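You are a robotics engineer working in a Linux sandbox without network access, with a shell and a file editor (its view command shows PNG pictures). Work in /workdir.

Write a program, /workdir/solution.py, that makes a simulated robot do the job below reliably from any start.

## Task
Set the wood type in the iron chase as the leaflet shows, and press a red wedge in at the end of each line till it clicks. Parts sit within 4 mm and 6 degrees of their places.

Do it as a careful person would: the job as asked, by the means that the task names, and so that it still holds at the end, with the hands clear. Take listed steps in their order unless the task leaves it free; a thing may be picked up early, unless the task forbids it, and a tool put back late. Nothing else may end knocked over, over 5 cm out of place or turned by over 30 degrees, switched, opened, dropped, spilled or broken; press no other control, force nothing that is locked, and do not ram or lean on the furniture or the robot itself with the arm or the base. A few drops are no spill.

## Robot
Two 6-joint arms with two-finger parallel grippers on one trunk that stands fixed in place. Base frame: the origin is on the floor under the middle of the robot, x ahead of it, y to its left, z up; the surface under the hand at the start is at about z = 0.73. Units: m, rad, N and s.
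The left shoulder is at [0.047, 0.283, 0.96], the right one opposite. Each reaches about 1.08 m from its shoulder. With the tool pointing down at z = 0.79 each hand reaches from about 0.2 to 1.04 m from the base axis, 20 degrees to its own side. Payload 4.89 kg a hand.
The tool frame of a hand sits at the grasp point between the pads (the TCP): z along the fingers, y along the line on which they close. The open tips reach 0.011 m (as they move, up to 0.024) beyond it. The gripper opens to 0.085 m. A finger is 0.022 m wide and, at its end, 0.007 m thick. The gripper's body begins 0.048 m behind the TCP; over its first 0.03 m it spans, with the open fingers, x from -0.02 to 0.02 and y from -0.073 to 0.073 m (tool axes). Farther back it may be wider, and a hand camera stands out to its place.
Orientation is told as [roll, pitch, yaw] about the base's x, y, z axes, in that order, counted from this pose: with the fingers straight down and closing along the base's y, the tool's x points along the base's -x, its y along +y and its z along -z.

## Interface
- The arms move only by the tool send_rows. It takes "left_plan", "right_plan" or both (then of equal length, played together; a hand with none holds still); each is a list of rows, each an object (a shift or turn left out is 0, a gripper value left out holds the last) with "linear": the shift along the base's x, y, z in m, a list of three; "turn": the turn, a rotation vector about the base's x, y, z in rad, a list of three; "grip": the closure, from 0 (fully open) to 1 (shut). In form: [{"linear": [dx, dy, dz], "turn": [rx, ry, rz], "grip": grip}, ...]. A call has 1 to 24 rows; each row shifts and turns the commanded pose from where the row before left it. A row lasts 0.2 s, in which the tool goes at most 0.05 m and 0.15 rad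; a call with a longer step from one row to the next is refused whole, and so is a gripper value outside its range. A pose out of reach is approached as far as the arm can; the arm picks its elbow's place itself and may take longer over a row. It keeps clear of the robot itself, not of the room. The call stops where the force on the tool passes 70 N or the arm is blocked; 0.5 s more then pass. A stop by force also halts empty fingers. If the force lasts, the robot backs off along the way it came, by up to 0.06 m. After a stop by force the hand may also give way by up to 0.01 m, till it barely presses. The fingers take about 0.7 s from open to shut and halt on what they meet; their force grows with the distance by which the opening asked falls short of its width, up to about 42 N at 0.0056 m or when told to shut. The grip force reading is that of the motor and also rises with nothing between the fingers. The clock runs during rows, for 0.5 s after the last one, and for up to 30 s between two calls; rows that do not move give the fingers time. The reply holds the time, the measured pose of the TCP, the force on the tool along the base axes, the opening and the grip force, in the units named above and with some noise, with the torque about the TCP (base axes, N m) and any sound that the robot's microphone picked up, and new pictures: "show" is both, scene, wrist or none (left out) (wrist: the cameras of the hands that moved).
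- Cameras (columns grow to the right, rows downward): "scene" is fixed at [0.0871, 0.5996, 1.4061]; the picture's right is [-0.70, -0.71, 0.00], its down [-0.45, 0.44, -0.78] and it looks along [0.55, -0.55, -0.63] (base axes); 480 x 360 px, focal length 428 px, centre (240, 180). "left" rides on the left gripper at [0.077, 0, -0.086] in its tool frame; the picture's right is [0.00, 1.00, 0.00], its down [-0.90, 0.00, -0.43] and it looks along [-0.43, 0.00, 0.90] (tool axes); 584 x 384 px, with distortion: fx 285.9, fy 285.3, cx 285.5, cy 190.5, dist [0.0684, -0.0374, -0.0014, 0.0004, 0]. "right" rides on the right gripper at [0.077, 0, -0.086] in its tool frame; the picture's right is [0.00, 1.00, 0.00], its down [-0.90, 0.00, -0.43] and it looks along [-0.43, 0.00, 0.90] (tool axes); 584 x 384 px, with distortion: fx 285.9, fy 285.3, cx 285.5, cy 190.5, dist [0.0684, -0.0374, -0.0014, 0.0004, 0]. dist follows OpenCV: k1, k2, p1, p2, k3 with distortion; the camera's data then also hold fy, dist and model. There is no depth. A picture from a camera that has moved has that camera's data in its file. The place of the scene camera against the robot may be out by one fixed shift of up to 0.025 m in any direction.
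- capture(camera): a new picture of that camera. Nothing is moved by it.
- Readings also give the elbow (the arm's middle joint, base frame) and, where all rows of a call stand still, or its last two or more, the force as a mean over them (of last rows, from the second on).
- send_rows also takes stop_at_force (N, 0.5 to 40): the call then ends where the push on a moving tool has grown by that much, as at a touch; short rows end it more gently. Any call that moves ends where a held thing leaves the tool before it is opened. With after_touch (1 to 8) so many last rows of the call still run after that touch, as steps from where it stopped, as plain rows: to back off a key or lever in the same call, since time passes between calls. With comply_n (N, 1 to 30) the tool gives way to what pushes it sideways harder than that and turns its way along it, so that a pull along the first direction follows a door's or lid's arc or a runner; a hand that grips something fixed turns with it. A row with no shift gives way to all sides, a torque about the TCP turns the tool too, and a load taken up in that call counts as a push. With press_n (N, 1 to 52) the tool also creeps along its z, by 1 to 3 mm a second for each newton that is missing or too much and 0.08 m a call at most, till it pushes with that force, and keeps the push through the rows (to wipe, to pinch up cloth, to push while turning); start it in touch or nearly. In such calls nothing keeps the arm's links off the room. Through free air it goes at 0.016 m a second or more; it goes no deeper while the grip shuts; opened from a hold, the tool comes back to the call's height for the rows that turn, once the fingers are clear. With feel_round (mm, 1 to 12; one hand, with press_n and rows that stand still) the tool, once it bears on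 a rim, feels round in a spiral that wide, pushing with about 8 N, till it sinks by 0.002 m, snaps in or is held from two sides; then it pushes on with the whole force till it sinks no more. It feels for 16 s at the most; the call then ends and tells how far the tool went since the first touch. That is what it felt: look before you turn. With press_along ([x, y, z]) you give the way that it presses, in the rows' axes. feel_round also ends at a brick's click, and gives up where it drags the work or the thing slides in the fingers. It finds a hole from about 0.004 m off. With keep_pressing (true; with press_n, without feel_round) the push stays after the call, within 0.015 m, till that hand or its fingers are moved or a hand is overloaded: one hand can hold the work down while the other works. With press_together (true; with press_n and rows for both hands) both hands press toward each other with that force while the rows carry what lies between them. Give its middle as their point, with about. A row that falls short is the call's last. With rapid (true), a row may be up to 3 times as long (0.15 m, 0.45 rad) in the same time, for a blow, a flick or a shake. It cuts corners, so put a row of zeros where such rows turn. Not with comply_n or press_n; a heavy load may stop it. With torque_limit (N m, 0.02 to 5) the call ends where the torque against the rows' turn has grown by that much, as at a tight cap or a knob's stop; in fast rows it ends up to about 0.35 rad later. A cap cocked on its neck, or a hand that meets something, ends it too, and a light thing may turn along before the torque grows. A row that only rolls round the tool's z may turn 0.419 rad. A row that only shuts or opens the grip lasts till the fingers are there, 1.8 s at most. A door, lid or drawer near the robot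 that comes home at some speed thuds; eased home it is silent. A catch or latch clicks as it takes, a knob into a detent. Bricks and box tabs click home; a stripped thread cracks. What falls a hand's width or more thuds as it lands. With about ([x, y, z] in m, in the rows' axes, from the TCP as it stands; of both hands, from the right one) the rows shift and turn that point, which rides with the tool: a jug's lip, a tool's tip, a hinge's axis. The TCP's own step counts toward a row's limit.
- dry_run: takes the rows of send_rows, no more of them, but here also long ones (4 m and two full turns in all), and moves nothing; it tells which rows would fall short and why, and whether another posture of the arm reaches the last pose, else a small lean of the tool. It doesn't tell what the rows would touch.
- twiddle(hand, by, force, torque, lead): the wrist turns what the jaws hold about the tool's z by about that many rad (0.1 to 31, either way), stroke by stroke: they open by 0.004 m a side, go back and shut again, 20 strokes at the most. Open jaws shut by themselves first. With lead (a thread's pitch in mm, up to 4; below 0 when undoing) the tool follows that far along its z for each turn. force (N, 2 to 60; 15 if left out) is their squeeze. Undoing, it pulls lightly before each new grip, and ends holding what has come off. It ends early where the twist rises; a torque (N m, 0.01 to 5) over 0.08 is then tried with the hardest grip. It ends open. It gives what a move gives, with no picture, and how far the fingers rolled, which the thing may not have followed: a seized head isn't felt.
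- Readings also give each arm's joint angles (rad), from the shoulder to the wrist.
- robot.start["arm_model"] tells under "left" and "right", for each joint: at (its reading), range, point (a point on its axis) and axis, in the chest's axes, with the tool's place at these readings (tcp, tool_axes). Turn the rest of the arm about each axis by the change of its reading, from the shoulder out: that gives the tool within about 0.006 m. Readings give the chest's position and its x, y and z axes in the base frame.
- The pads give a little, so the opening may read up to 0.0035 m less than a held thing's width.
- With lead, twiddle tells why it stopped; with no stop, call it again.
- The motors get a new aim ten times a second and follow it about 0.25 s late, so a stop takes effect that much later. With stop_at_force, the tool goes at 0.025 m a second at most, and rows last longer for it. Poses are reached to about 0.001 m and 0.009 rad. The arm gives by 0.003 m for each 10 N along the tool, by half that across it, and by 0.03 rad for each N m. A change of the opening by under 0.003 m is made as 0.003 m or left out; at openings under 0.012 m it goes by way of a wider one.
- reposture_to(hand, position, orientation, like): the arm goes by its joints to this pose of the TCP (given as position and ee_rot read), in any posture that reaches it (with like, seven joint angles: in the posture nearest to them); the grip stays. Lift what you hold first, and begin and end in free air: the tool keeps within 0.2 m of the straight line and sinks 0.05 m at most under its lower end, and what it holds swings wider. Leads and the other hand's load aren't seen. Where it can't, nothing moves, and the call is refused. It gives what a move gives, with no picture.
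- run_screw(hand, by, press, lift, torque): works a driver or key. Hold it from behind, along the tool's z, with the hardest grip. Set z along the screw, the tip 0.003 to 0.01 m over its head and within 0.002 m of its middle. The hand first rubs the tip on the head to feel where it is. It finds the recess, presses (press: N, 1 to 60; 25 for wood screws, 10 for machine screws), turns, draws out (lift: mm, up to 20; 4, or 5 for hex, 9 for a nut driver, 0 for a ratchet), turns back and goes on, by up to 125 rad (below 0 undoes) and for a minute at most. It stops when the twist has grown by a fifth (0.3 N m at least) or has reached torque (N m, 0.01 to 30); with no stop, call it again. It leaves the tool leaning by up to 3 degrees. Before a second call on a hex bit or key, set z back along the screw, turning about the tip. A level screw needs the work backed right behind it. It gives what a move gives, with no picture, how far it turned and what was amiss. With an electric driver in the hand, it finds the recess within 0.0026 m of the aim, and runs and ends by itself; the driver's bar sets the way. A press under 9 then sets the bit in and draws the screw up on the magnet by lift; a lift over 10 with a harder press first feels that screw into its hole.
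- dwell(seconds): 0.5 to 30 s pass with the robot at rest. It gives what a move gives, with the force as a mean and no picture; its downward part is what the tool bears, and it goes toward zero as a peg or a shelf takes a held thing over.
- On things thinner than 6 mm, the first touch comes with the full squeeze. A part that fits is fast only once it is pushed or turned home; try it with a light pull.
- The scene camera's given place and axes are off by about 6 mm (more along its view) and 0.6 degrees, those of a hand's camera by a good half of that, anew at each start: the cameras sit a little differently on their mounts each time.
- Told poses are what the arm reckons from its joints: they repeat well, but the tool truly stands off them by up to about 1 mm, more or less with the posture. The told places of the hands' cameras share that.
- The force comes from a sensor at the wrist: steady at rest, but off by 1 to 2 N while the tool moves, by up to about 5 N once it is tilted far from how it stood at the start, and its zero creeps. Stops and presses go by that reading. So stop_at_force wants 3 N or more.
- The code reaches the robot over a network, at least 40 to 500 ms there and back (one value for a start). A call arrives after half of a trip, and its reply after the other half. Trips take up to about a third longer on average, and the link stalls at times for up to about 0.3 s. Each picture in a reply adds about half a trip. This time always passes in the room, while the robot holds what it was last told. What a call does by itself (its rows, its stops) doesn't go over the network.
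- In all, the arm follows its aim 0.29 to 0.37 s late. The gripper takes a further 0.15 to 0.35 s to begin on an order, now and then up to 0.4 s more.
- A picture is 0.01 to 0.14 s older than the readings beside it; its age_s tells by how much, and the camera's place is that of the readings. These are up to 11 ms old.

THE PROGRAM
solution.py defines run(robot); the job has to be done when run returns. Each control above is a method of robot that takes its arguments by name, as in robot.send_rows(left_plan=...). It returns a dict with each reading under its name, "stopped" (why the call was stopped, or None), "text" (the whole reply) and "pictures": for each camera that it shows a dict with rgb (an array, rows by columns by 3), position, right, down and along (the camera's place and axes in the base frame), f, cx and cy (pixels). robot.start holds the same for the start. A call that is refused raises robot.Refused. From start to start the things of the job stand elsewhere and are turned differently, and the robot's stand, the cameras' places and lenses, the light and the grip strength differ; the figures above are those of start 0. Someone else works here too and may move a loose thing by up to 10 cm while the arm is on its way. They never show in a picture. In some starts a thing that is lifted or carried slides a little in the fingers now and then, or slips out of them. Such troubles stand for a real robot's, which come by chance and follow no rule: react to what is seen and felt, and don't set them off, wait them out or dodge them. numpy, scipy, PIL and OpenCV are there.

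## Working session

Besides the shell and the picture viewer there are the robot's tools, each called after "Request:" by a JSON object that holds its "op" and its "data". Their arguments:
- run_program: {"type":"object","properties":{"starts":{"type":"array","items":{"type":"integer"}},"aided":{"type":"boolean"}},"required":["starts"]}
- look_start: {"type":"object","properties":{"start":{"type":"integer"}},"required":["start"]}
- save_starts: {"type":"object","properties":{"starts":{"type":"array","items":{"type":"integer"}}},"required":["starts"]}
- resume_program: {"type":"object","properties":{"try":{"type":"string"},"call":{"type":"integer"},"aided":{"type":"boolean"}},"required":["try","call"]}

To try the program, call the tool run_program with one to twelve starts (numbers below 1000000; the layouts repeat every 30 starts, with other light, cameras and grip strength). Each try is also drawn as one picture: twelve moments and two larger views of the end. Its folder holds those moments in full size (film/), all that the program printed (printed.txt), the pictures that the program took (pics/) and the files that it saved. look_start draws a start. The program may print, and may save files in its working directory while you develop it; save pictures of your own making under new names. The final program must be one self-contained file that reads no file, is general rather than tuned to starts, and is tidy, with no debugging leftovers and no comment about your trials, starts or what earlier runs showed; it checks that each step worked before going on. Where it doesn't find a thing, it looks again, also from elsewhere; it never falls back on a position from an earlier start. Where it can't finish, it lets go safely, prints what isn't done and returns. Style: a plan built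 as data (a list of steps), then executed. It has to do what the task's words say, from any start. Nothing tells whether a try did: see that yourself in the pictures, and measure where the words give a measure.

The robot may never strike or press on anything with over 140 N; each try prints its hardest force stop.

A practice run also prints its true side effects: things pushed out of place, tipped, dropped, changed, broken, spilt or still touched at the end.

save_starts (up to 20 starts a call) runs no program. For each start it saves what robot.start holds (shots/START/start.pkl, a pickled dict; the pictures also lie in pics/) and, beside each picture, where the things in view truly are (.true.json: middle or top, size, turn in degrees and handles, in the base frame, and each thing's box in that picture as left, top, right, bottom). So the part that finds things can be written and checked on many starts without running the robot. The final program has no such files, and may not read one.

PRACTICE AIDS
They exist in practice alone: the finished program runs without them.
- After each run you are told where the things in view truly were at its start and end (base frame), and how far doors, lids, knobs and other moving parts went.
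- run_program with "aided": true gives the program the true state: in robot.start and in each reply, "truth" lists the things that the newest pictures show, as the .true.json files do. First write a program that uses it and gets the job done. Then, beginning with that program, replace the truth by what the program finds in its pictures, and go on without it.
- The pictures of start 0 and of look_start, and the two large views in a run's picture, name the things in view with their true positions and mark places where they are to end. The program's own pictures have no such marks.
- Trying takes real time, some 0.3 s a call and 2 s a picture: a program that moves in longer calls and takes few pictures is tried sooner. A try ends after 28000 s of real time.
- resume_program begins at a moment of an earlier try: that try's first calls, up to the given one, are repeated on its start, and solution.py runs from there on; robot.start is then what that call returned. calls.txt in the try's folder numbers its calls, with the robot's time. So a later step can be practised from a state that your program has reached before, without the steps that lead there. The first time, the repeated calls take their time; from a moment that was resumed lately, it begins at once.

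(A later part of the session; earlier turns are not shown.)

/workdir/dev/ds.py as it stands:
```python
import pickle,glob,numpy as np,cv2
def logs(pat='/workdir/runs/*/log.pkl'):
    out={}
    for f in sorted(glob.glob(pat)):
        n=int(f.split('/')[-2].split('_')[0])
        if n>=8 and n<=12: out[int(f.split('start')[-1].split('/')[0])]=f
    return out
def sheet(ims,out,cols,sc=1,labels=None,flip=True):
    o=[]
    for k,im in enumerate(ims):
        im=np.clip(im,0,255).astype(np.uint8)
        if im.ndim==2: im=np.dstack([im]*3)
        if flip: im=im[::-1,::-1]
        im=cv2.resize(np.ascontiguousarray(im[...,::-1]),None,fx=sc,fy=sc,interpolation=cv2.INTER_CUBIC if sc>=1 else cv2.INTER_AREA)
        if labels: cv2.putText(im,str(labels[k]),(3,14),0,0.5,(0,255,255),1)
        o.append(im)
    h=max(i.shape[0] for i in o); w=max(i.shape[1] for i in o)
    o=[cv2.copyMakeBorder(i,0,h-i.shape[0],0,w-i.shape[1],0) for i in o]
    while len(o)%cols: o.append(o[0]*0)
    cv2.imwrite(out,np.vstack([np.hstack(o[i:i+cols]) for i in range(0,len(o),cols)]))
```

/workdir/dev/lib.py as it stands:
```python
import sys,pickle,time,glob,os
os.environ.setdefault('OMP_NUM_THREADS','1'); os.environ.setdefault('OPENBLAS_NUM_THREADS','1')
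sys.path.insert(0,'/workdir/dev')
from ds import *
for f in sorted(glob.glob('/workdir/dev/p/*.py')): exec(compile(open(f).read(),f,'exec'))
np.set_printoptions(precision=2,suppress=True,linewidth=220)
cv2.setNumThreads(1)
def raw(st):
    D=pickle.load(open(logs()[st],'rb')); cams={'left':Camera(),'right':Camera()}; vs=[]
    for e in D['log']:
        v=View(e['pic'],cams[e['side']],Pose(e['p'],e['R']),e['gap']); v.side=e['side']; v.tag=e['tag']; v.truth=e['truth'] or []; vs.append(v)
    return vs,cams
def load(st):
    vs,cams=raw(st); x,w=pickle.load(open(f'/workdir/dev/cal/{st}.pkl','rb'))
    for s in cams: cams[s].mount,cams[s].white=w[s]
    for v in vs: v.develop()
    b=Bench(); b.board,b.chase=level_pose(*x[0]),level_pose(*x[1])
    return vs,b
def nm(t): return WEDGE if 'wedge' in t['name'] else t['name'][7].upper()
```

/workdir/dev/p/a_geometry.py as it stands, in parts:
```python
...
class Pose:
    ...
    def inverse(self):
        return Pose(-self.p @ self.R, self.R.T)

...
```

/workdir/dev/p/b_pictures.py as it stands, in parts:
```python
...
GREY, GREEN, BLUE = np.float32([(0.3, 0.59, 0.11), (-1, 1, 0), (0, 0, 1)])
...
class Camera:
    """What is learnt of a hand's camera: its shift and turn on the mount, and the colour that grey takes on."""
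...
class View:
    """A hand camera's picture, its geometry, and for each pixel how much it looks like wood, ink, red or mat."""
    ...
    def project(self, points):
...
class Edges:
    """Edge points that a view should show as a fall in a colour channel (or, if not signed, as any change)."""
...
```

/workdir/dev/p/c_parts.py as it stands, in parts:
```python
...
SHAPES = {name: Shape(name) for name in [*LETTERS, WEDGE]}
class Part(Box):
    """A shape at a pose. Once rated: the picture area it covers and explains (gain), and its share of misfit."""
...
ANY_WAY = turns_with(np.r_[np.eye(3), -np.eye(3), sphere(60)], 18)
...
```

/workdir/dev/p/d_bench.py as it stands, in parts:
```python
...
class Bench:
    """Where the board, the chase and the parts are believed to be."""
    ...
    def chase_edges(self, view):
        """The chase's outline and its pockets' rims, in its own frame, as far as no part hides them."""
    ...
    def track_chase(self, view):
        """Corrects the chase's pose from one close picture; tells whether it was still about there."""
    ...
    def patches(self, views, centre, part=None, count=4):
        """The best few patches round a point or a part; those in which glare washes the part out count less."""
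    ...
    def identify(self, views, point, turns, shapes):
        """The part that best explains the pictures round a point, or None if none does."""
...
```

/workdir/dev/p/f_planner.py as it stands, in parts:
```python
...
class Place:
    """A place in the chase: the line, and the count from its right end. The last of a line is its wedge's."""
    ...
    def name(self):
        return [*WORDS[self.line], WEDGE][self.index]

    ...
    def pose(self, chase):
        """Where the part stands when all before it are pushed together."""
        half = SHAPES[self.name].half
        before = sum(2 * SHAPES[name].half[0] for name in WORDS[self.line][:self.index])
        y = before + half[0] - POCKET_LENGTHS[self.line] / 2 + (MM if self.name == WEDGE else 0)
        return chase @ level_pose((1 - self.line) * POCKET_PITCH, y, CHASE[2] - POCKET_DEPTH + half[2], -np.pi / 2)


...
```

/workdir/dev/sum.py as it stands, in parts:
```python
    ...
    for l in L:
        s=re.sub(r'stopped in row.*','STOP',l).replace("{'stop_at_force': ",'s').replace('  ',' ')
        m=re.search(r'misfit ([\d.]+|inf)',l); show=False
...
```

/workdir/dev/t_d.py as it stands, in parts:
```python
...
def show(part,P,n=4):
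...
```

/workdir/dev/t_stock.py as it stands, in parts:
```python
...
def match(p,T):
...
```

```bash
cd /workdir; python3 dev/sum.py 013 | awk '!/no S that|PLAN the S of BOOKS None/ || c++<6' | cut -c1-210
```

```text
===== 013_start10
 64.2 #19 stock v17 19 - [] + [........'S46:0.02@[735, -236, 751]y35', .'w90:0.03@[681, 491, 738]y-3', 'I15:0.51@[577, -123, 746]y20', .......] strays []
 99.9 #23  inspect v20 [ 735. -236. 751.] SIw S45:0.06@[735, -236, 752]y-144
 122.1 #27  inspect v23 [681. 491. 738.] w w90:0.03@[681, 491, 738]y127
 142.8 #31  inspect v26 [ 577. -123. 746.] SIw I84:0.08@[575, -125, 743]y-14
 205.4 #43  inspect v35 [560. 270. 741.] S S110:0.50@[560, 271, 726]y143
 281.3 #62 stock v51 19 - [] + [] strays []
 372.1 #97 PLAN the D of CARDS left D0:0.08@[756, 299, 753]y-90 w38/44 yaw90 lean0 clear1.5 0.0s
 544.0 #167 PLAN the S of COINS right S45:0.06@[735, -236, 752]y-144 w21/31 yaw-56 lean36 clear7.4 -> [ 738. -196. 753.] yaw-120 lean35 up[0. 0. 1.] 0.3s
 569.6 #176   . r s4} want [-0.7 0.1 -7.6] miss [-0.3 0.2 1.6] z774.3 F [ 0.2 -1.1 -0.7] gap21.3 STOP
 586.9 #181 stock v83 19 - [] + [.] strays []
 734.5 #239 PLAN the S of BOOKS None 0.0s
 790.4 #254 stock v112 19 - [] + [] strays []
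 790.4 #254 MISHAP there is no S that a hand can take
 790.4 #254 PLAN the S of BOOKS None 0.0s
 861.3 #273 stock v128 19 - [] + [] strays []
 861.3 #273 MISHAP there is no S that a hand can take
 861.3 #273 PLAN the S of BOOKS None 0.0s
 916.8 #288 stock v142 19 - [] + [] strays []
 916.8 #288 MISHAP there is no S that a hand can take
 987.3 #307 stock v158 19 - [] + [] strays []
1042.7 #322 stock v172 19 - [] + [] strays []
1113.4 #341 stock v188 19 - [] + [] strays []
1168.8 #356 stock v202 19 - [] + [] strays []
1239.5 #375 stock v218 19 - [] + [] strays []
1294.6 #390 stock v232 19 - [] + [] strays []
1365.3 #409 stock v248 19 - [] + [] strays []
1373.5 #411 cpu 65 views 249
===== 013_start24
 66.8 #19 stock v17 19 - [] + [......'w90:0.03@[572, -83, 739]y174', ....'R0:0.25@[806, 343, 753]y95', ......'I22:0.29@[881, 340, 748]y-5'] strays []
 103.7 #23  inspect v20 [572. -83. 739.] w w90:0.02@[572, -83, 739]y13
 212.7 #43  inspect v35 [881. 340. 748.] S S59:0.22@[879, 342, 747]y7
 212.7 #43  inspect v35 [881. 340. 748.] ABCDEIKNORSw I52:0.20@[877, 342, 751]y9
 293.0 #62 stock v51 19 - [] + [] strays []
 318.3 #70   . r s5} want [ -0.5 -0. -12. ] miss [ 0.6 -0.3 2.5] z785.3 F [ 0.6 -0.4 0.1] gap38.1 STOP
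 324.6 #73  seen_at v54 C misfit 0.34 area 1039 shift [1.3 0.9 0. ] turn [0. 0. 1.7]
 490.4 #134  confirm v70 O misfit 0.91 area 1416 shift [1.5 0.5 0. ] turn [ 0. -0.  2.8]
 490.4 #134 MISHAP the O is not where it was
 506.6 #137 stock v73 19 - [.] + [.] strays []
 699.8 #208 PLAN the O of BOOKS right O0:0.17@[686, -218, 754]y-19 w38/44 yaw-19 lean0 clear1.4 0.1s
 821.6 #246 stock v111 19 - [] + [] strays []
 896.5 #265 stock v127 19 - [] + [] strays []
 954.8 #280 stock v141 19 - [] + [] strays []
1029.8 #299 stock v157 19 - [] + [] strays []
1087.9 #314 stock v171 19 - [] + [] strays []
1162.8 #333 stock v187 19 - [] + [] strays []
1220.8 #348 stock v201 19 - [] + [] strays []
1295.5 #367 stock v217 19 - [] + [] strays []
1353.5 #382 stock v231 19 - [] + [] strays []
1428.3 #401 stock v247 19 - [] + [] strays []
1434.5 #403 cpu 65 views 248
===== 013_start3
 59.2 #19 stock v17 19 - [] + [.....'R0:0.20@[789, 444, 753]y98', ......'S37:0.26@[620, -229, 755]y98', ......] strays []
 129.6 #30  inspect v26 [ 620. -229. 755.] SNw N37:0.19@[621, -233, 751]y-6
 236.2 #55   . r s5} want [ -0.6 -0.3 -12.2] miss [0.4 0.3 0.2] z782.1 F [ 0.9 0. -0.2] gap37.9 STOP
 346.5 #104 PLAN the C of COINS right C0:0.13@[779, -99, 753]y-87 w38/44 yaw-87 lean16 clear2.0 0.1s
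 431.7 #140 PLAN the N of COINS right N37:0.19@[621, -233, 751]y-6 w32/42 yaw-97 lean13 clear9.8 -> [ 649. -196. 753.] yaw-90 lean24 up[0. 0. 1.] 0.3s
 469.7 #154 stock v67 19 - [] + [.] strays []
 487.1 #160  edges share 0.57 moved [0.1 0.5 0.1]
 490.5 #162   . r s5} want [ 0.1 -0.7 -11.5] miss [0.3 0.2 7.6] z790.0 F [ 1. -0.2 0.4] gap37.9 STOP
 688.7 #248   . l s5} want [ -0.5 -0.1 -20.1] miss [0.4 0.2 1.2] z792.7 F [0.1 0.6 1.1] gap0.0 STOP
 724.0 #263   . r s5} want [ 0.3 -0.1 -19.6] miss [0.3 0. 1.9] z793.4 F [-0.2 0.5 0.8] gap0.0 STOP
 726.8 #265 PLAN the wedge of BOOKS left w0:0.03@[643, 498, 739]y158 w18/28 yaw68 lean0 clear4.9 -> [639. 444. 751.] yaw-90 lean0 up[0. 0. 1.] 0.4s
 774.9 #285   . l s5} want [ 0.1  0.2 -10.1] miss [0.2 0.9 1.2] z784.4 F [0.4 2.1 0.4] gap37.9 STOP
 783.3 #289   . l s5} want [ -0.3 -0.8 -19.7] miss [ 0.1 -0.3 1.3] z792.8 F [0.3 0.4 1.6] gap0.0 STOP
 800.1 #295 cpu 38 views 102
===== 013_start8
 64.8 #19 stock v17 19 - [] + [...................] strays []
 136.8 #30 PLAN the C of CARDS left C0:0.14@[819, -154, 753]y-71 w38/48 yaw-71 lean16 clear10.0 0.0s
 280.4 #87 PLAN the C of COINS right C0:0.07@[929, -98, 753]y-86 w22/32 yaw4 lean12 clear7.3 -> [ 879. -144. 753.] yaw90 lean12 up[0. 0. 1.] 0.4s
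 309.6 #98 PLAN the C of COINS right C0:0.07@[879, -144, 753]y0 w38/48 yaw0 lean9 clear10.0 0.0s
 397.1 #132 PLAN the N of COINS right N0:0.05@[963, -154, 753]y96 w32/42 yaw6 lean12 clear7.3 -> [779. -73. 753.] yaw-90 lean12 up[0. 0. 1.] 0.3s
 443.4 #149   . l {} want [ 0. 0. 35.] miss [-0.4 -0.2 0. ] z811.1 F [ 0.3 0. -0.2] gap0.0 STOP
 443.4 #149 MISHAP the N is not between the fingers as it should be
 465.6 #154 stock v58 19 - [] + [.] strays []
 590.5 #202 PLAN the O of BOOKS right O0:0.05@[928, -18, 753]y-98 w38/48 yaw-98 lean24 clear7.0 -> [789. -32. 753.] yaw90 lean24 up[0. 0. 1.] 0.5s
 653.8 #226 PLAN the K of BOOKS right K0:0.10@[854, -78, 753]y98 w38/48 yaw-82 lean9 clear10.0 0.1s
 681.8 #236   . r s5} want [ -0.  0.9 -11.7] miss [-0.1 -0.5 9.6] z793.2 F [ 0.2 -0.3 2. ] gap38.1 STOP
 683.2 #237   . r s4} want [ 0.1 0.5 -9.6] miss [-0.1 -0.5 9.5] z793.1 F [ 0. -0.2 2.2] gap38.1 STOP
 687.5 #240   . r s5} want [ 0.1  0.4 -11.5] miss [ 0.1 -0.3 9.8] z793.4 F [0.7 0.1 1.7] gap38.1 STOP
 689.0 #241   . r s4} want [-0.1 0.3 -9.8] miss [ 0.3 -0.1 9.9] z793.5 F [1.1 0.1 2. ] gap38.1 STOP
 700.4 #247 PLAN the S of BOOKS left S0:0.16@[761, -203, 753]y115 w38/48 yaw-65 lean9 clear6.1 0.1s
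 749.3 #265   . l {} want [ 157.9 -206.8  3.5] miss [-88.9 116.2 -1.3] z812.7 F [0. 0. 0.2] gap0.0 STOP
 749.3 #265 TRAVEL left from [739.5 399.5 810.5] -59.18636834948929 [-0.1 -0.2 0. ] to [897.4 192.7 814. ] 90.05584685692747 [0. 0. 0.] got [808.5 308.9 812.7] 5.786988322456734 [ 0.1 -0.1 0. ] q [ -1.7 46.2  0
 749.3 #265 MISHAP the left arm was stopped on its way: STOP
 767.3 #269 stock v85 19 - [] + ['w90:0.06@[799, 334, 751]y180'] strays []
 767.3 #269  inspect v85 [799. 334. 751.] w w90:0.06@[799, 334, 751]y19
 806.5 #284 PLAN the wedge of COINS right w0:0.02@[823, -220, 752]y57 w38/48 yaw57 lean0 clear8.0 -> [ 739. -154. 752.] yaw0 lean0 up[0. 0. 1.] 0.4s
 870.4 #309   . l {'press_n': 20} want [0 0 0] miss [ 0.8 -0.1 -0.5] z792.4 F [-1.7 0.5 20.3] gap0.0 
 873.8 #311 PLAN the wedge of BOOKS left w90:0.06@[799, 334, 751]y19 w38/48 yaw-10 lean0 clear7.0 -> [779. 333. 751.] yaw60 lean0 up[-1. -0. -0.] 0.5s
 916.2 #325 stock v98 19 - [] + ['w90:0.03@[779, 333, 751]y-109'] strays []
 916.2 #325  inspect v98 [779. 333. 751.] w w90:0.03@[779, 333, 751]y-69
 916.2 #325 PLAN the wedge of BOOKS left w90:0.03@[779, 333, 751]y-69 w38/48 yaw-120 lean35 clear4.3 -> [779. 333. 752.] yaw-90 lean55 up[0. 0. 1.] 0.1s
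 964.1 #339 stock v103 19 - [] + [.] strays []
1008.5 #356  seen_at v108 K misfit 0.13 area 2265 shift [ 2.5 -0.4 0. ] turn [0. 0. 0.6]
1015.7 #358 cpu 41 views 109
```

```bash
cd /workdir/dev; cat t_d.py; cat >> lib.py <<'EOF'
def run_views(d):
    """views of a try, developed with the last calibration, and the raw records"""
    d=glob.glob(f'/workdir/runs/{d}*')[0]; E=pickle.load(open(d+'/views.pkl','rb')); cams={}
    for e in E: cams[e['side']]=Camera(e['mount'],e['white'])
    class L:
        def __getitem__(s,i):
            if isinstance(i,slice): return [s[k] for k in range(*i.indices(len(E)))]
            e=E[i]; return View({**e['pic'],'rgb':cv2.imdecode(e['pic']['rgb'],1)},cams[e['side']],Pose(e['p'],e['R']),e['gap'])
    return L(),E
def bench_of(e):
    s=e['bench']; b=Bench(); b.board,b.chase=Pose(*s['board']),Pose(*s['chase'])
    b.loose=[Part(SHAPES[n],Pose(p,R)) for n,p,R in s['loose']]
    b.seated={Place(*k):Part(SHAPES[Place(*k).name],Pose(p,R)) for k,p,R in s['seated']}
    return b
def crops(views,point,half=45,zoom=3):
    out=[]
    for v in views:
        u=v.project(np.array(point,float)); im=cv2.getRectSubPix(v.rgb.astype(np.uint8),(2*half,2*half),tuple(map(float,u)))
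        out.append(cv2.resize(im,None,fx=zoom,fy=zoom,interpolation=cv2.INTER_CUBIC))
    return np.hstack(out)[...,::-1]
def dd(p): return p and f"{p.name[:1]}{np.degrees(p.tilt):.0f} mis{p.misfit:.2f} gain{p.gain:.0f} area{p.area:.0f} @{np.round(p.pose.p*1000,1).tolist()} y{np.degrees(p.pose.yaw):.0f} up{np.round(p.pose.R[2],2)}"
EOF
cat > t_a.py <<'EOF'
from lib import *
V,E=run_views('013_start10'); a=crops(V[24:27],(.576,-.124,.740),60)
V,E=run_views('013_start24'); b=crops(V[33:36],(.880,.341,.746),60)
cv2.imwrite('/tmp/a.png',np.vstack([a,b]))
EOF
python3 t_a.py
```

```text
from lib import *
from t_stock import desc
def show(part,P,n=4):
    out=[]
    for p in P[:n]:
        pt=part.shape.paint(part.pose.p[None],part.pose.R[None],p.eye,p.rays.reshape(-1,3),0.001)[0].reshape(p.seen.shape)
        M=np.array([[255,220,0],[80,120,255],[255,0,0]])
        im=(p.seen@M)*(0.3+0.7*(p.weight>0))[...,None]*(0.6+0.4*p.plain.min(-1,keepdims=True))+30*(p.weight==0)[...,None]
        im=cv2.resize(im.astype(np.float32),None,fx=2,fy=2); pt=cv2.resize(pt,None,fx=2,fy=2)
        lab=np.where(pt.sum(-1)>0.5,pt.argmax(-1)+1,0).astype(np.uint8)
        im[cv2.morphologyEx(lab,cv2.MORPH_GRADIENT,np.ones((2,2)))>0]=255
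        out.append(im)
    while len(out)<n: out.append(out[0]*0)
    return np.hstack(out)
if __name__=='__main__':
  ims=[]
  for st,q in ((24,(0.135,-0.01,0)),(13,(0.14,-0.05,0))):
    vs,b=load(st); sv=[v for v in vs if v.tag in('survey','overview')]; pt=b.board(np.array(q))
    t=min([t for v in sv for t in v.truth],key=lambda t:norm(pt-t['centre'])); print(t['name'],b.board.local(t['centre']),t['tilt'],t['yaw'])
    T=Part(SHAPES[nm(t)],level_pose(*t['centre'],np.radians(t['yaw']))); P=b.patches(sv,T.pose.p,T); rate(T,P); print(desc(T),[round(p.worth,2) for p in P]); ims.append(show(T,P))
    P=b.patches(sv,pt); G=guesses(list(SHAPES.values()),UPRIGHT,P[:3],5); F=[fit_part(g,P,FREELY,(3,)) for g in G]; print([desc(f) for f in F]); ims.append(show(F[0],P))
  sheet(ims,'/workdir/tmp/a.png',1,1)
```

View /tmp/a.png

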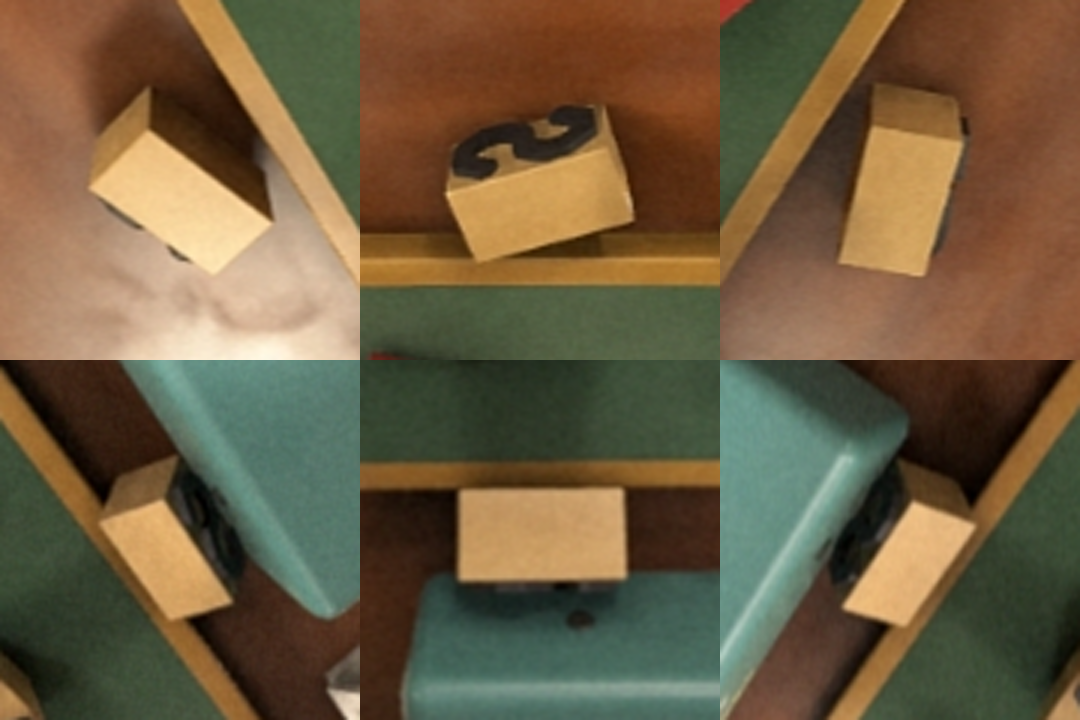

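```bash
cd /workdir/dev; cat > t_a.py <<'EOF'
from lib import *
from t_d import show
ims=[]
for run,i,pt in (('013_start10',26,(.577,-.123,.746)),('013_start24',35,(.881,.340,.748))):
    V,E=run_views(run); b=bench_of(E[i]); vs=V[i-2:i+1]; pt=np.array(pt)
    for names in ('S','I','SI'):
        r=b.identify(vs,pt,ANY_WAY,[SHAPES[n] for n in names]); print(names,dd(r))
        if len(names)==1:
            P=b.patches(vs,r.pose.p,r); print([(round(p.worth,2),round(p.filled,2)) for p in P]); ims.append(show(r,P,3))
cv2.imwrite('/tmp/a.png',np.vstack([np.hstack(ims[:2]),np.hstack(ims[2:])])[...,::-1])
EOF
python3 t_a.py
```

```text
S S90 mis0.07 gain1303 area2123 @[575.1, -124.3, 740.0] y-40 up[1. 0. 0.]
[(np.float32(0.97), np.float32(0.93)), (np.float32(0.94), np.float32(0.93)), (np.float32(0.05), np.float32(0.4))]
I I84 mis0.08 gain1268 area1855 @[575.1, -124.8, 742.9] y-9 up[0.99 0.06 0.11]
[(np.float32(1.0), np.float32(0.95)), (np.float32(0.98), np.float32(0.96)), (np.float32(0.03), np.float32(0.36))]
SI I84 mis0.08 gain1268 area1855 @[575.1, -124.8, 742.9] y-9 up[0.99 0.06 0.11]
S S57 mis0.22 gain566 area1889 @[879.1, 342.4, 747.2] y-168 up[ 0.83 -0.1   0.54]
[(np.float32(0.94), np.float32(0.87)), (np.float32(0.62), np.float32(0.88)), (np.float32(0.32), np.float32(0.68))]
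I I51 mis0.20 gain645 area1896 @[876.9, 341.8, 751.1] y12 up[-0.77  0.12  0.63]
[(np.float32(0.84), np.float32(0.88)), (np.float32(0.66), np.float32(0.93)), (np.float32(0.37), np.float32(0.73))]
SI I51 mis0.20 gain645 area1896 @[876.9, 341.8, 751.1] y12 up[-0.77  0.12  0.63][ WARN:0@9.264] global loadsave.cpp:1063 imwrite_ Unsupported depth image for selected encoder is fallbacked to CV_8U.
```

View /tmp/a.png

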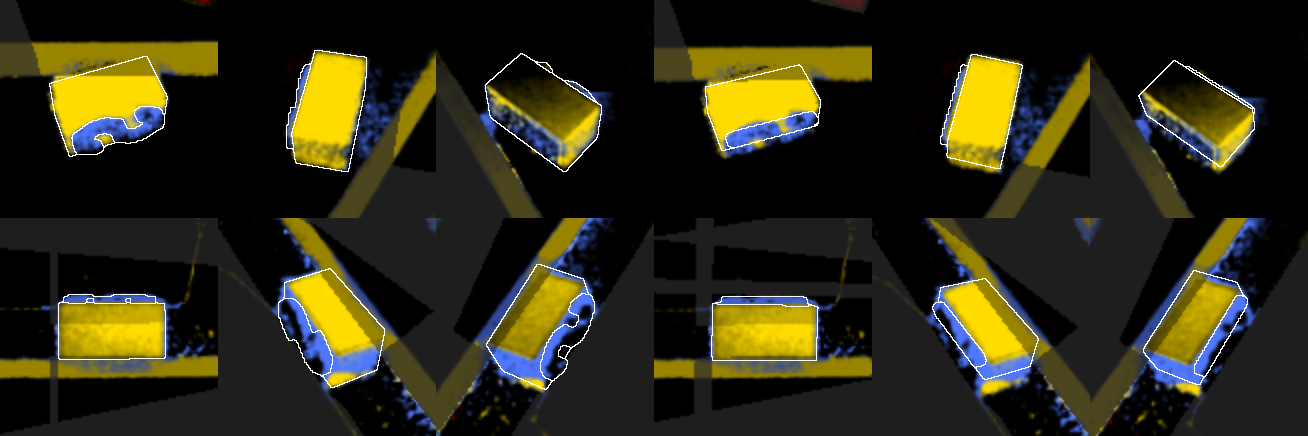

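```bash
cd /workdir; f(){ awk -v a=$2 -v b=$3 '$1>=a && $1<=b' runs/$1/dev.txt | sed "s/{.stop_at_force.: /s/; s/stopped in row.*/STOP/; s/  */ /g" | cut -c1-170; }; f 013_start8 653 701; echo; f 013_start3 469 503; echo; f 013_start24 305 325; grep -h "edges share" runs/013_start*/dev.txt | awk '{print $5}' | sort -n | tr '\n' ' '
```

```text
 653.8 #226 seen_at v75 O misfit 0.07 area 1419 shift [-0.1 0.3 0. ] turn [0. 0. 1.1]
 653.8 #226 PLAN the K of BOOKS right K0:0.10@[854, -78, 753]y98 w38/48 yaw-82 lean9 clear10.0 0.1s
 662.5 #228 confirm v76 K misfit 0.04 area 1363 shift [-0.2 -0.2 0. ] turn [-0. 0. 0.1]
 665.0 #229 . r s8} want [ 0.6 -5.1 -33.3] miss [ 0.1 -0.2 -0.3] z788.7 F [0.2 0.2 1. ] gap47.9 
 666.9 #230 . r s8} want [ 0.2 -1.6 -11.5] miss [-0.5 0.2 -0.1] z777.1 F [0.3 0.8 0.6] gap47.9 
 669.1 #231 . r {} want [0 0 0] miss [0.4 0.2 0.1] z777.2 F [-0.1 0.7 1. ] gap38.1 
 678.2 #234 carry v77 K misfit 0.13 area 1312 shift [-0.1 -0. -0.1] turn [0. 1.8 0. ]
 678.2 #234 edges share 0.71 moved [1.8 0.4 2. ]
 680.1 #235 . r s6} want [ 2.6 -0.6 -19.8] miss [ 0. -0.9 0.1] z795.3 F [-0.1 0.3 1.2] gap38.1 
 681.8 #236 . r s5} want [ -0. 0.9 -11.7] miss [-0.1 -0.5 9.6] z793.2 F [ 0.2 -0.3 2. ] gap38.1 STOP
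 683.2 #237 . r s4} want [ 0.1 0.5 -9.6] miss [-0.1 -0.5 9.5] z793.1 F [ 0. -0.2 2.2] gap38.1 STOP
 685.8 #239 . r s6} want [ 1.6 0.6 -6.2] miss [-0.1 -0.4 -0.1] z795.1 F [ 0.4 -0.1 1.1] gap38.1 
 687.5 #240 . r s5} want [ 0.1 0.4 -11.5] miss [ 0.1 -0.3 9.8] z793.4 F [0.7 0.1 1.7] gap38.1 STOP
 689.0 #241 . r s4} want [-0.1 0.3 -9.8] miss [ 0.3 -0.1 9.9] z793.5 F [1.1 0.1 2. ] gap38.1 STOP
 691.6 #243 . r s6} want [-2.8 0.2 -5.7] miss [ 0.3 -0.1 -0.4] z794.8 F [1.4 0.6 1.6] gap38.1 
 694.1 #244 . r s5} want [ -0.3 0.1 -11.2] miss [-0.1 0. 0.5] z784.1 F [1.4 0.2 1.1] gap38.1 
 696.3 #245 . r s4} want [ 0. -3.6 0. ] miss [-0.1 0.2 -0.4] z783.7 F [0.6 2.3 0.9] gap38.1 
 698.3 #246 . r {} want [0 0 0] miss [ 0.1 -0.3 0.1] z783.8 F [ 0.3 -0.6 1.1] gap42.8 
 700.4 #247 seen_at v78 K misfit 0.09 area 919 shift [-1.6 0.7 0. ] turn [ 0. 0. -0.3]
 700.4 #247 PLAN the S of BOOKS left S0:0.16@[761, -203, 753]y115 w38/48 yaw-65 lean9 clear6.1 0.1s

 469.7 #154 stock v67 19 - [] + ['N0:0.10@[648, -197, 753]y-179'] strays []
 469.7 #154 PLAN the N of COINS right N0:0.10@[648, -197, 753]y-179 w38/48 yaw1 lean0 clear10.0 0.1s
 475.9 #155 confirm v68 N misfit 0.04 area 1492 shift [0.1 0. 0. ] turn [-0. -0. 0.5]
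 478.1 #156 . r s8} want [ 0.7 0.6 -33.7] miss [ 0.2 -0.3 -0.1] z787.1 F [0.2 0.5 0. ] gap48.5 
 479.8 #157 . r s8} want [ -0.2 0.3 -11.9] miss [ 0.9 0.6 -0.6] z774.6 F [0.1 0.1 0.3] gap48.5 
 481.7 #158 . r {} want [0 0 0] miss [-0.2 0.3 0.3] z774.9 F [-0.2 0.3 0.6] gap37.9 
 487.1 #160 carry v69 N misfit 0.12 area 1443 shift [0. 0.1 0.6] turn [0. 1.5 0. ]
 487.1 #160 edges share 0.57 moved [0.1 0.5 0.1]
 488.7 #161 . r s6} want [ -0.2 0.8 -19.8] miss [-0.1 0.7 -0.1] z793.9 F [0.3 0.3 0. ] gap37.9 
 490.5 #162 . r s5} want [ 0.1 -0.7 -11.5] miss [0.3 0.2 7.6] z790.0 F [ 1. -0.2 0.4] gap37.9 STOP
 492.6 #163 . r s4} want [-0.3 -0.2 -7.6] miss [0.5 0.1 1. ] z783.4 F [ 1.1 -0.3 -0.3] gap37.9 STOP
 494.6 #164 . r s4} want [-0. -3.4 0. ] miss [0.1 2. 0.3] z783.7 F [0.6 1.1 0. ] gap37.9 STOP
 495.8 #165 . r {} want [0 0 0] miss [-0.9 -0.8 -0.3] z783.4 F [0.2 0.1 0.1] gap42.7 
 497.7 #166 seen_at v70 N misfit 0.07 area 1220 shift [0.3 1.1 0. ] turn [0. 0. 1.4]
 497.7 #166 PLAN the S of COINS right S0:0.16@[551, -56, 753]y-148 w38/48 yaw32 lean0 clear4.8 0.1s
 501.6 #167 confirm v71 S misfit 0.05 area 1095 shift [-0.4 0.2 0. ] turn [-0. -0. -1.]

 305.2 #65 . r s8} want [ 0.3 -0.1 -12.4] miss [0.8 0.4 0.1] z775.5 F [-0.1 -0.1 0.6] gap47.9 
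 307.6 #66 . r {} want [0 0 0] miss [ 0. 0. -0.3] z775.2 F [-0.2 0.3 0.2] gap38.1 
 313.5 #68 carry v53 C misfit 0.11 area 1114 shift [ 0.5 -0.1 0.3] turn [0. 0.9 0. ]
 313.5 #68 edges share 0.68 moved [-0.5 -0.1 -3.9]
 315.5 #69 . r s6} want [ -1.2 -0.2 -18.8] miss [0.5 0. 0.4] z794.8 F [0.1 0.3 0.5] gap38.1 
 318.3 #70 . r s5} want [ -0.5 -0. -12. ] miss [ 0.6 -0.3 2.5] z785.3 F [ 0.6 -0.4 0.1] gap38.1 STOP
 320.8 #71 . r s4} want [-0. -3. 0.] miss [-0.2 1.5 0.2] z785.5 F [0.6 0.3 0.5] gap38.1 STOP
 322.4 #72 . r {} want [0 0 0] miss [-0.7 -0.3 0. ] z785.5 F [-0.3 -0.2 0.1] gap42.7 
 324.6 #73 seen_at v54 C misfit 0.34 area 1039 shift [1.3 0.9 0. ] turn [0. 0. 1.7]
 324.6 #73 PLAN the A of CARDS left A0:0.04@[569, 217, 741]y150 w38/48 yaw-30 lean0 clear4.1 0.1s
0.57 0.63 0.63 0.65 0.65 0.66 0.66 0.66 0.66 0.67 0.67 0.68 0.68 0.70 0.70 0.70 0.71 0.71 0.71 0.73 0.74 0.74 0.74 0.76 0.77 0.77 0.77 0.77 0.78 0.78 0.80 0.80 0.80 0.80 0.81 0.81 0.81 0.81 0.82 0.82 0.82 0.82 0.83 0.83 0.83 0.84 0.85 0.85 0.85 0.85 0.85 0.85 0.85 0.86 0.86 0.86 0.86 0.87 0.87 0.87 0.87 0.87 0.87 0.88 0.88 0.88 0.88 0.88 0.89 0.89 0.89 0.89 0.89 0.89 0.89 0.89 0.89 0.90 0.90 0.91 0.91 0.92 0.92 0.92 0.92 0.93 0.93 0.93 0.94 0.96 
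```

```bash
cd /workdir/dev; cat > t_b.py <<'EOF'
from lib import *
def overlay(v,b,zoom=2):
    im=cv2.resize(np.clip(v.rgb*1.6,0,255).astype(np.uint8),None,fx=zoom,fy=zoom,interpolation=cv2.INTER_CUBIC)
    o,r=b.chase_edges(v)
    for E_,col in ((Edges(v,b.chase(o),-GREEN,True),(255,255,0)),(Edges(v,b.chase(r),GREY,False),(0,255,255))):
        f,a,w=E_.match(3); u=v.project(E_.points[0])
        for p,q,k in zip(u,f,w):
            if k>0.02:
                cv2.circle(im,tuple(np.round((p+.5)*zoom-.5).astype(int)),1,col,-1); cv2.circle(im,tuple(np.round((q+.5)*zoom-.5).astype(int)),0,(255,0,0),-1)
    return im
if __name__=='__main__':
    V,E=run_views(sys.argv[1]); i=int(sys.argv[2]); v=V[i]; b=bench_of(E[i]); n,p,R=E[i]['held']; b.loose.append(Part(SHAPES[n],v.tool@Pose(p,R).inverse()))
    print(b.chase.p*1000,E[i]['mount']*1000); c0=b.chase; im=overlay(v,b); b.track_chase(v); print(b.chase.p*1000)
    cv2.imwrite('/tmp/a.png',im[...,::-1])
EOF
python3 t_b.py 013_start8 77; python3 - <<'EOF'
import pickle,numpy as np
E=pickle.load(open('/workdir/runs/013_start8/views.pkl','rb'))
for i,e in enumerate(E):
    if e['bench'] and e['tag'].startswith('insert'): print(i,e['side'][0],np.round(e['bench']['chase'][0][:2]*1000,1),np.round(e['R'][1,0]),end=' | ')
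EOF
```

```text
[843.73 124.76 741.94] [-1.74 -0.67 -0.3   7.57  0.19 -3.18]
[845.52 125.19 741.94]
29 l [843.6 125.1] 1.0 | 32 l [843.8 125. ] 1.0 | 35 l [843.7 124.8] -1.0 | 38 l [843.9 124.9] -1.0 | 41 l [843.8 125.2] -1.0 | 46 r [843.3 124.9] 1.0 | 49 l [844.  125.4] -1.0 | 52 l [843.9 124.8] 1.0 | 61 l [843.7 124.7] 1.0 | 64 l [843.8 124.9] 1.0 | 67 l [843.8 125. ] -1.0 | 70 r [843.3 125.2] 1.0 | 75 l [843.7 124.8] 1.0 | 78 r [845.5 125.2] -1.0 | 81 l [843.5 124.8] 1.0 | 88 l [843.7 125.1] -1.0 | 93 l [843.7 124.6] 1.0 | 106 l [843.7 124.8] 1.0 | 
```

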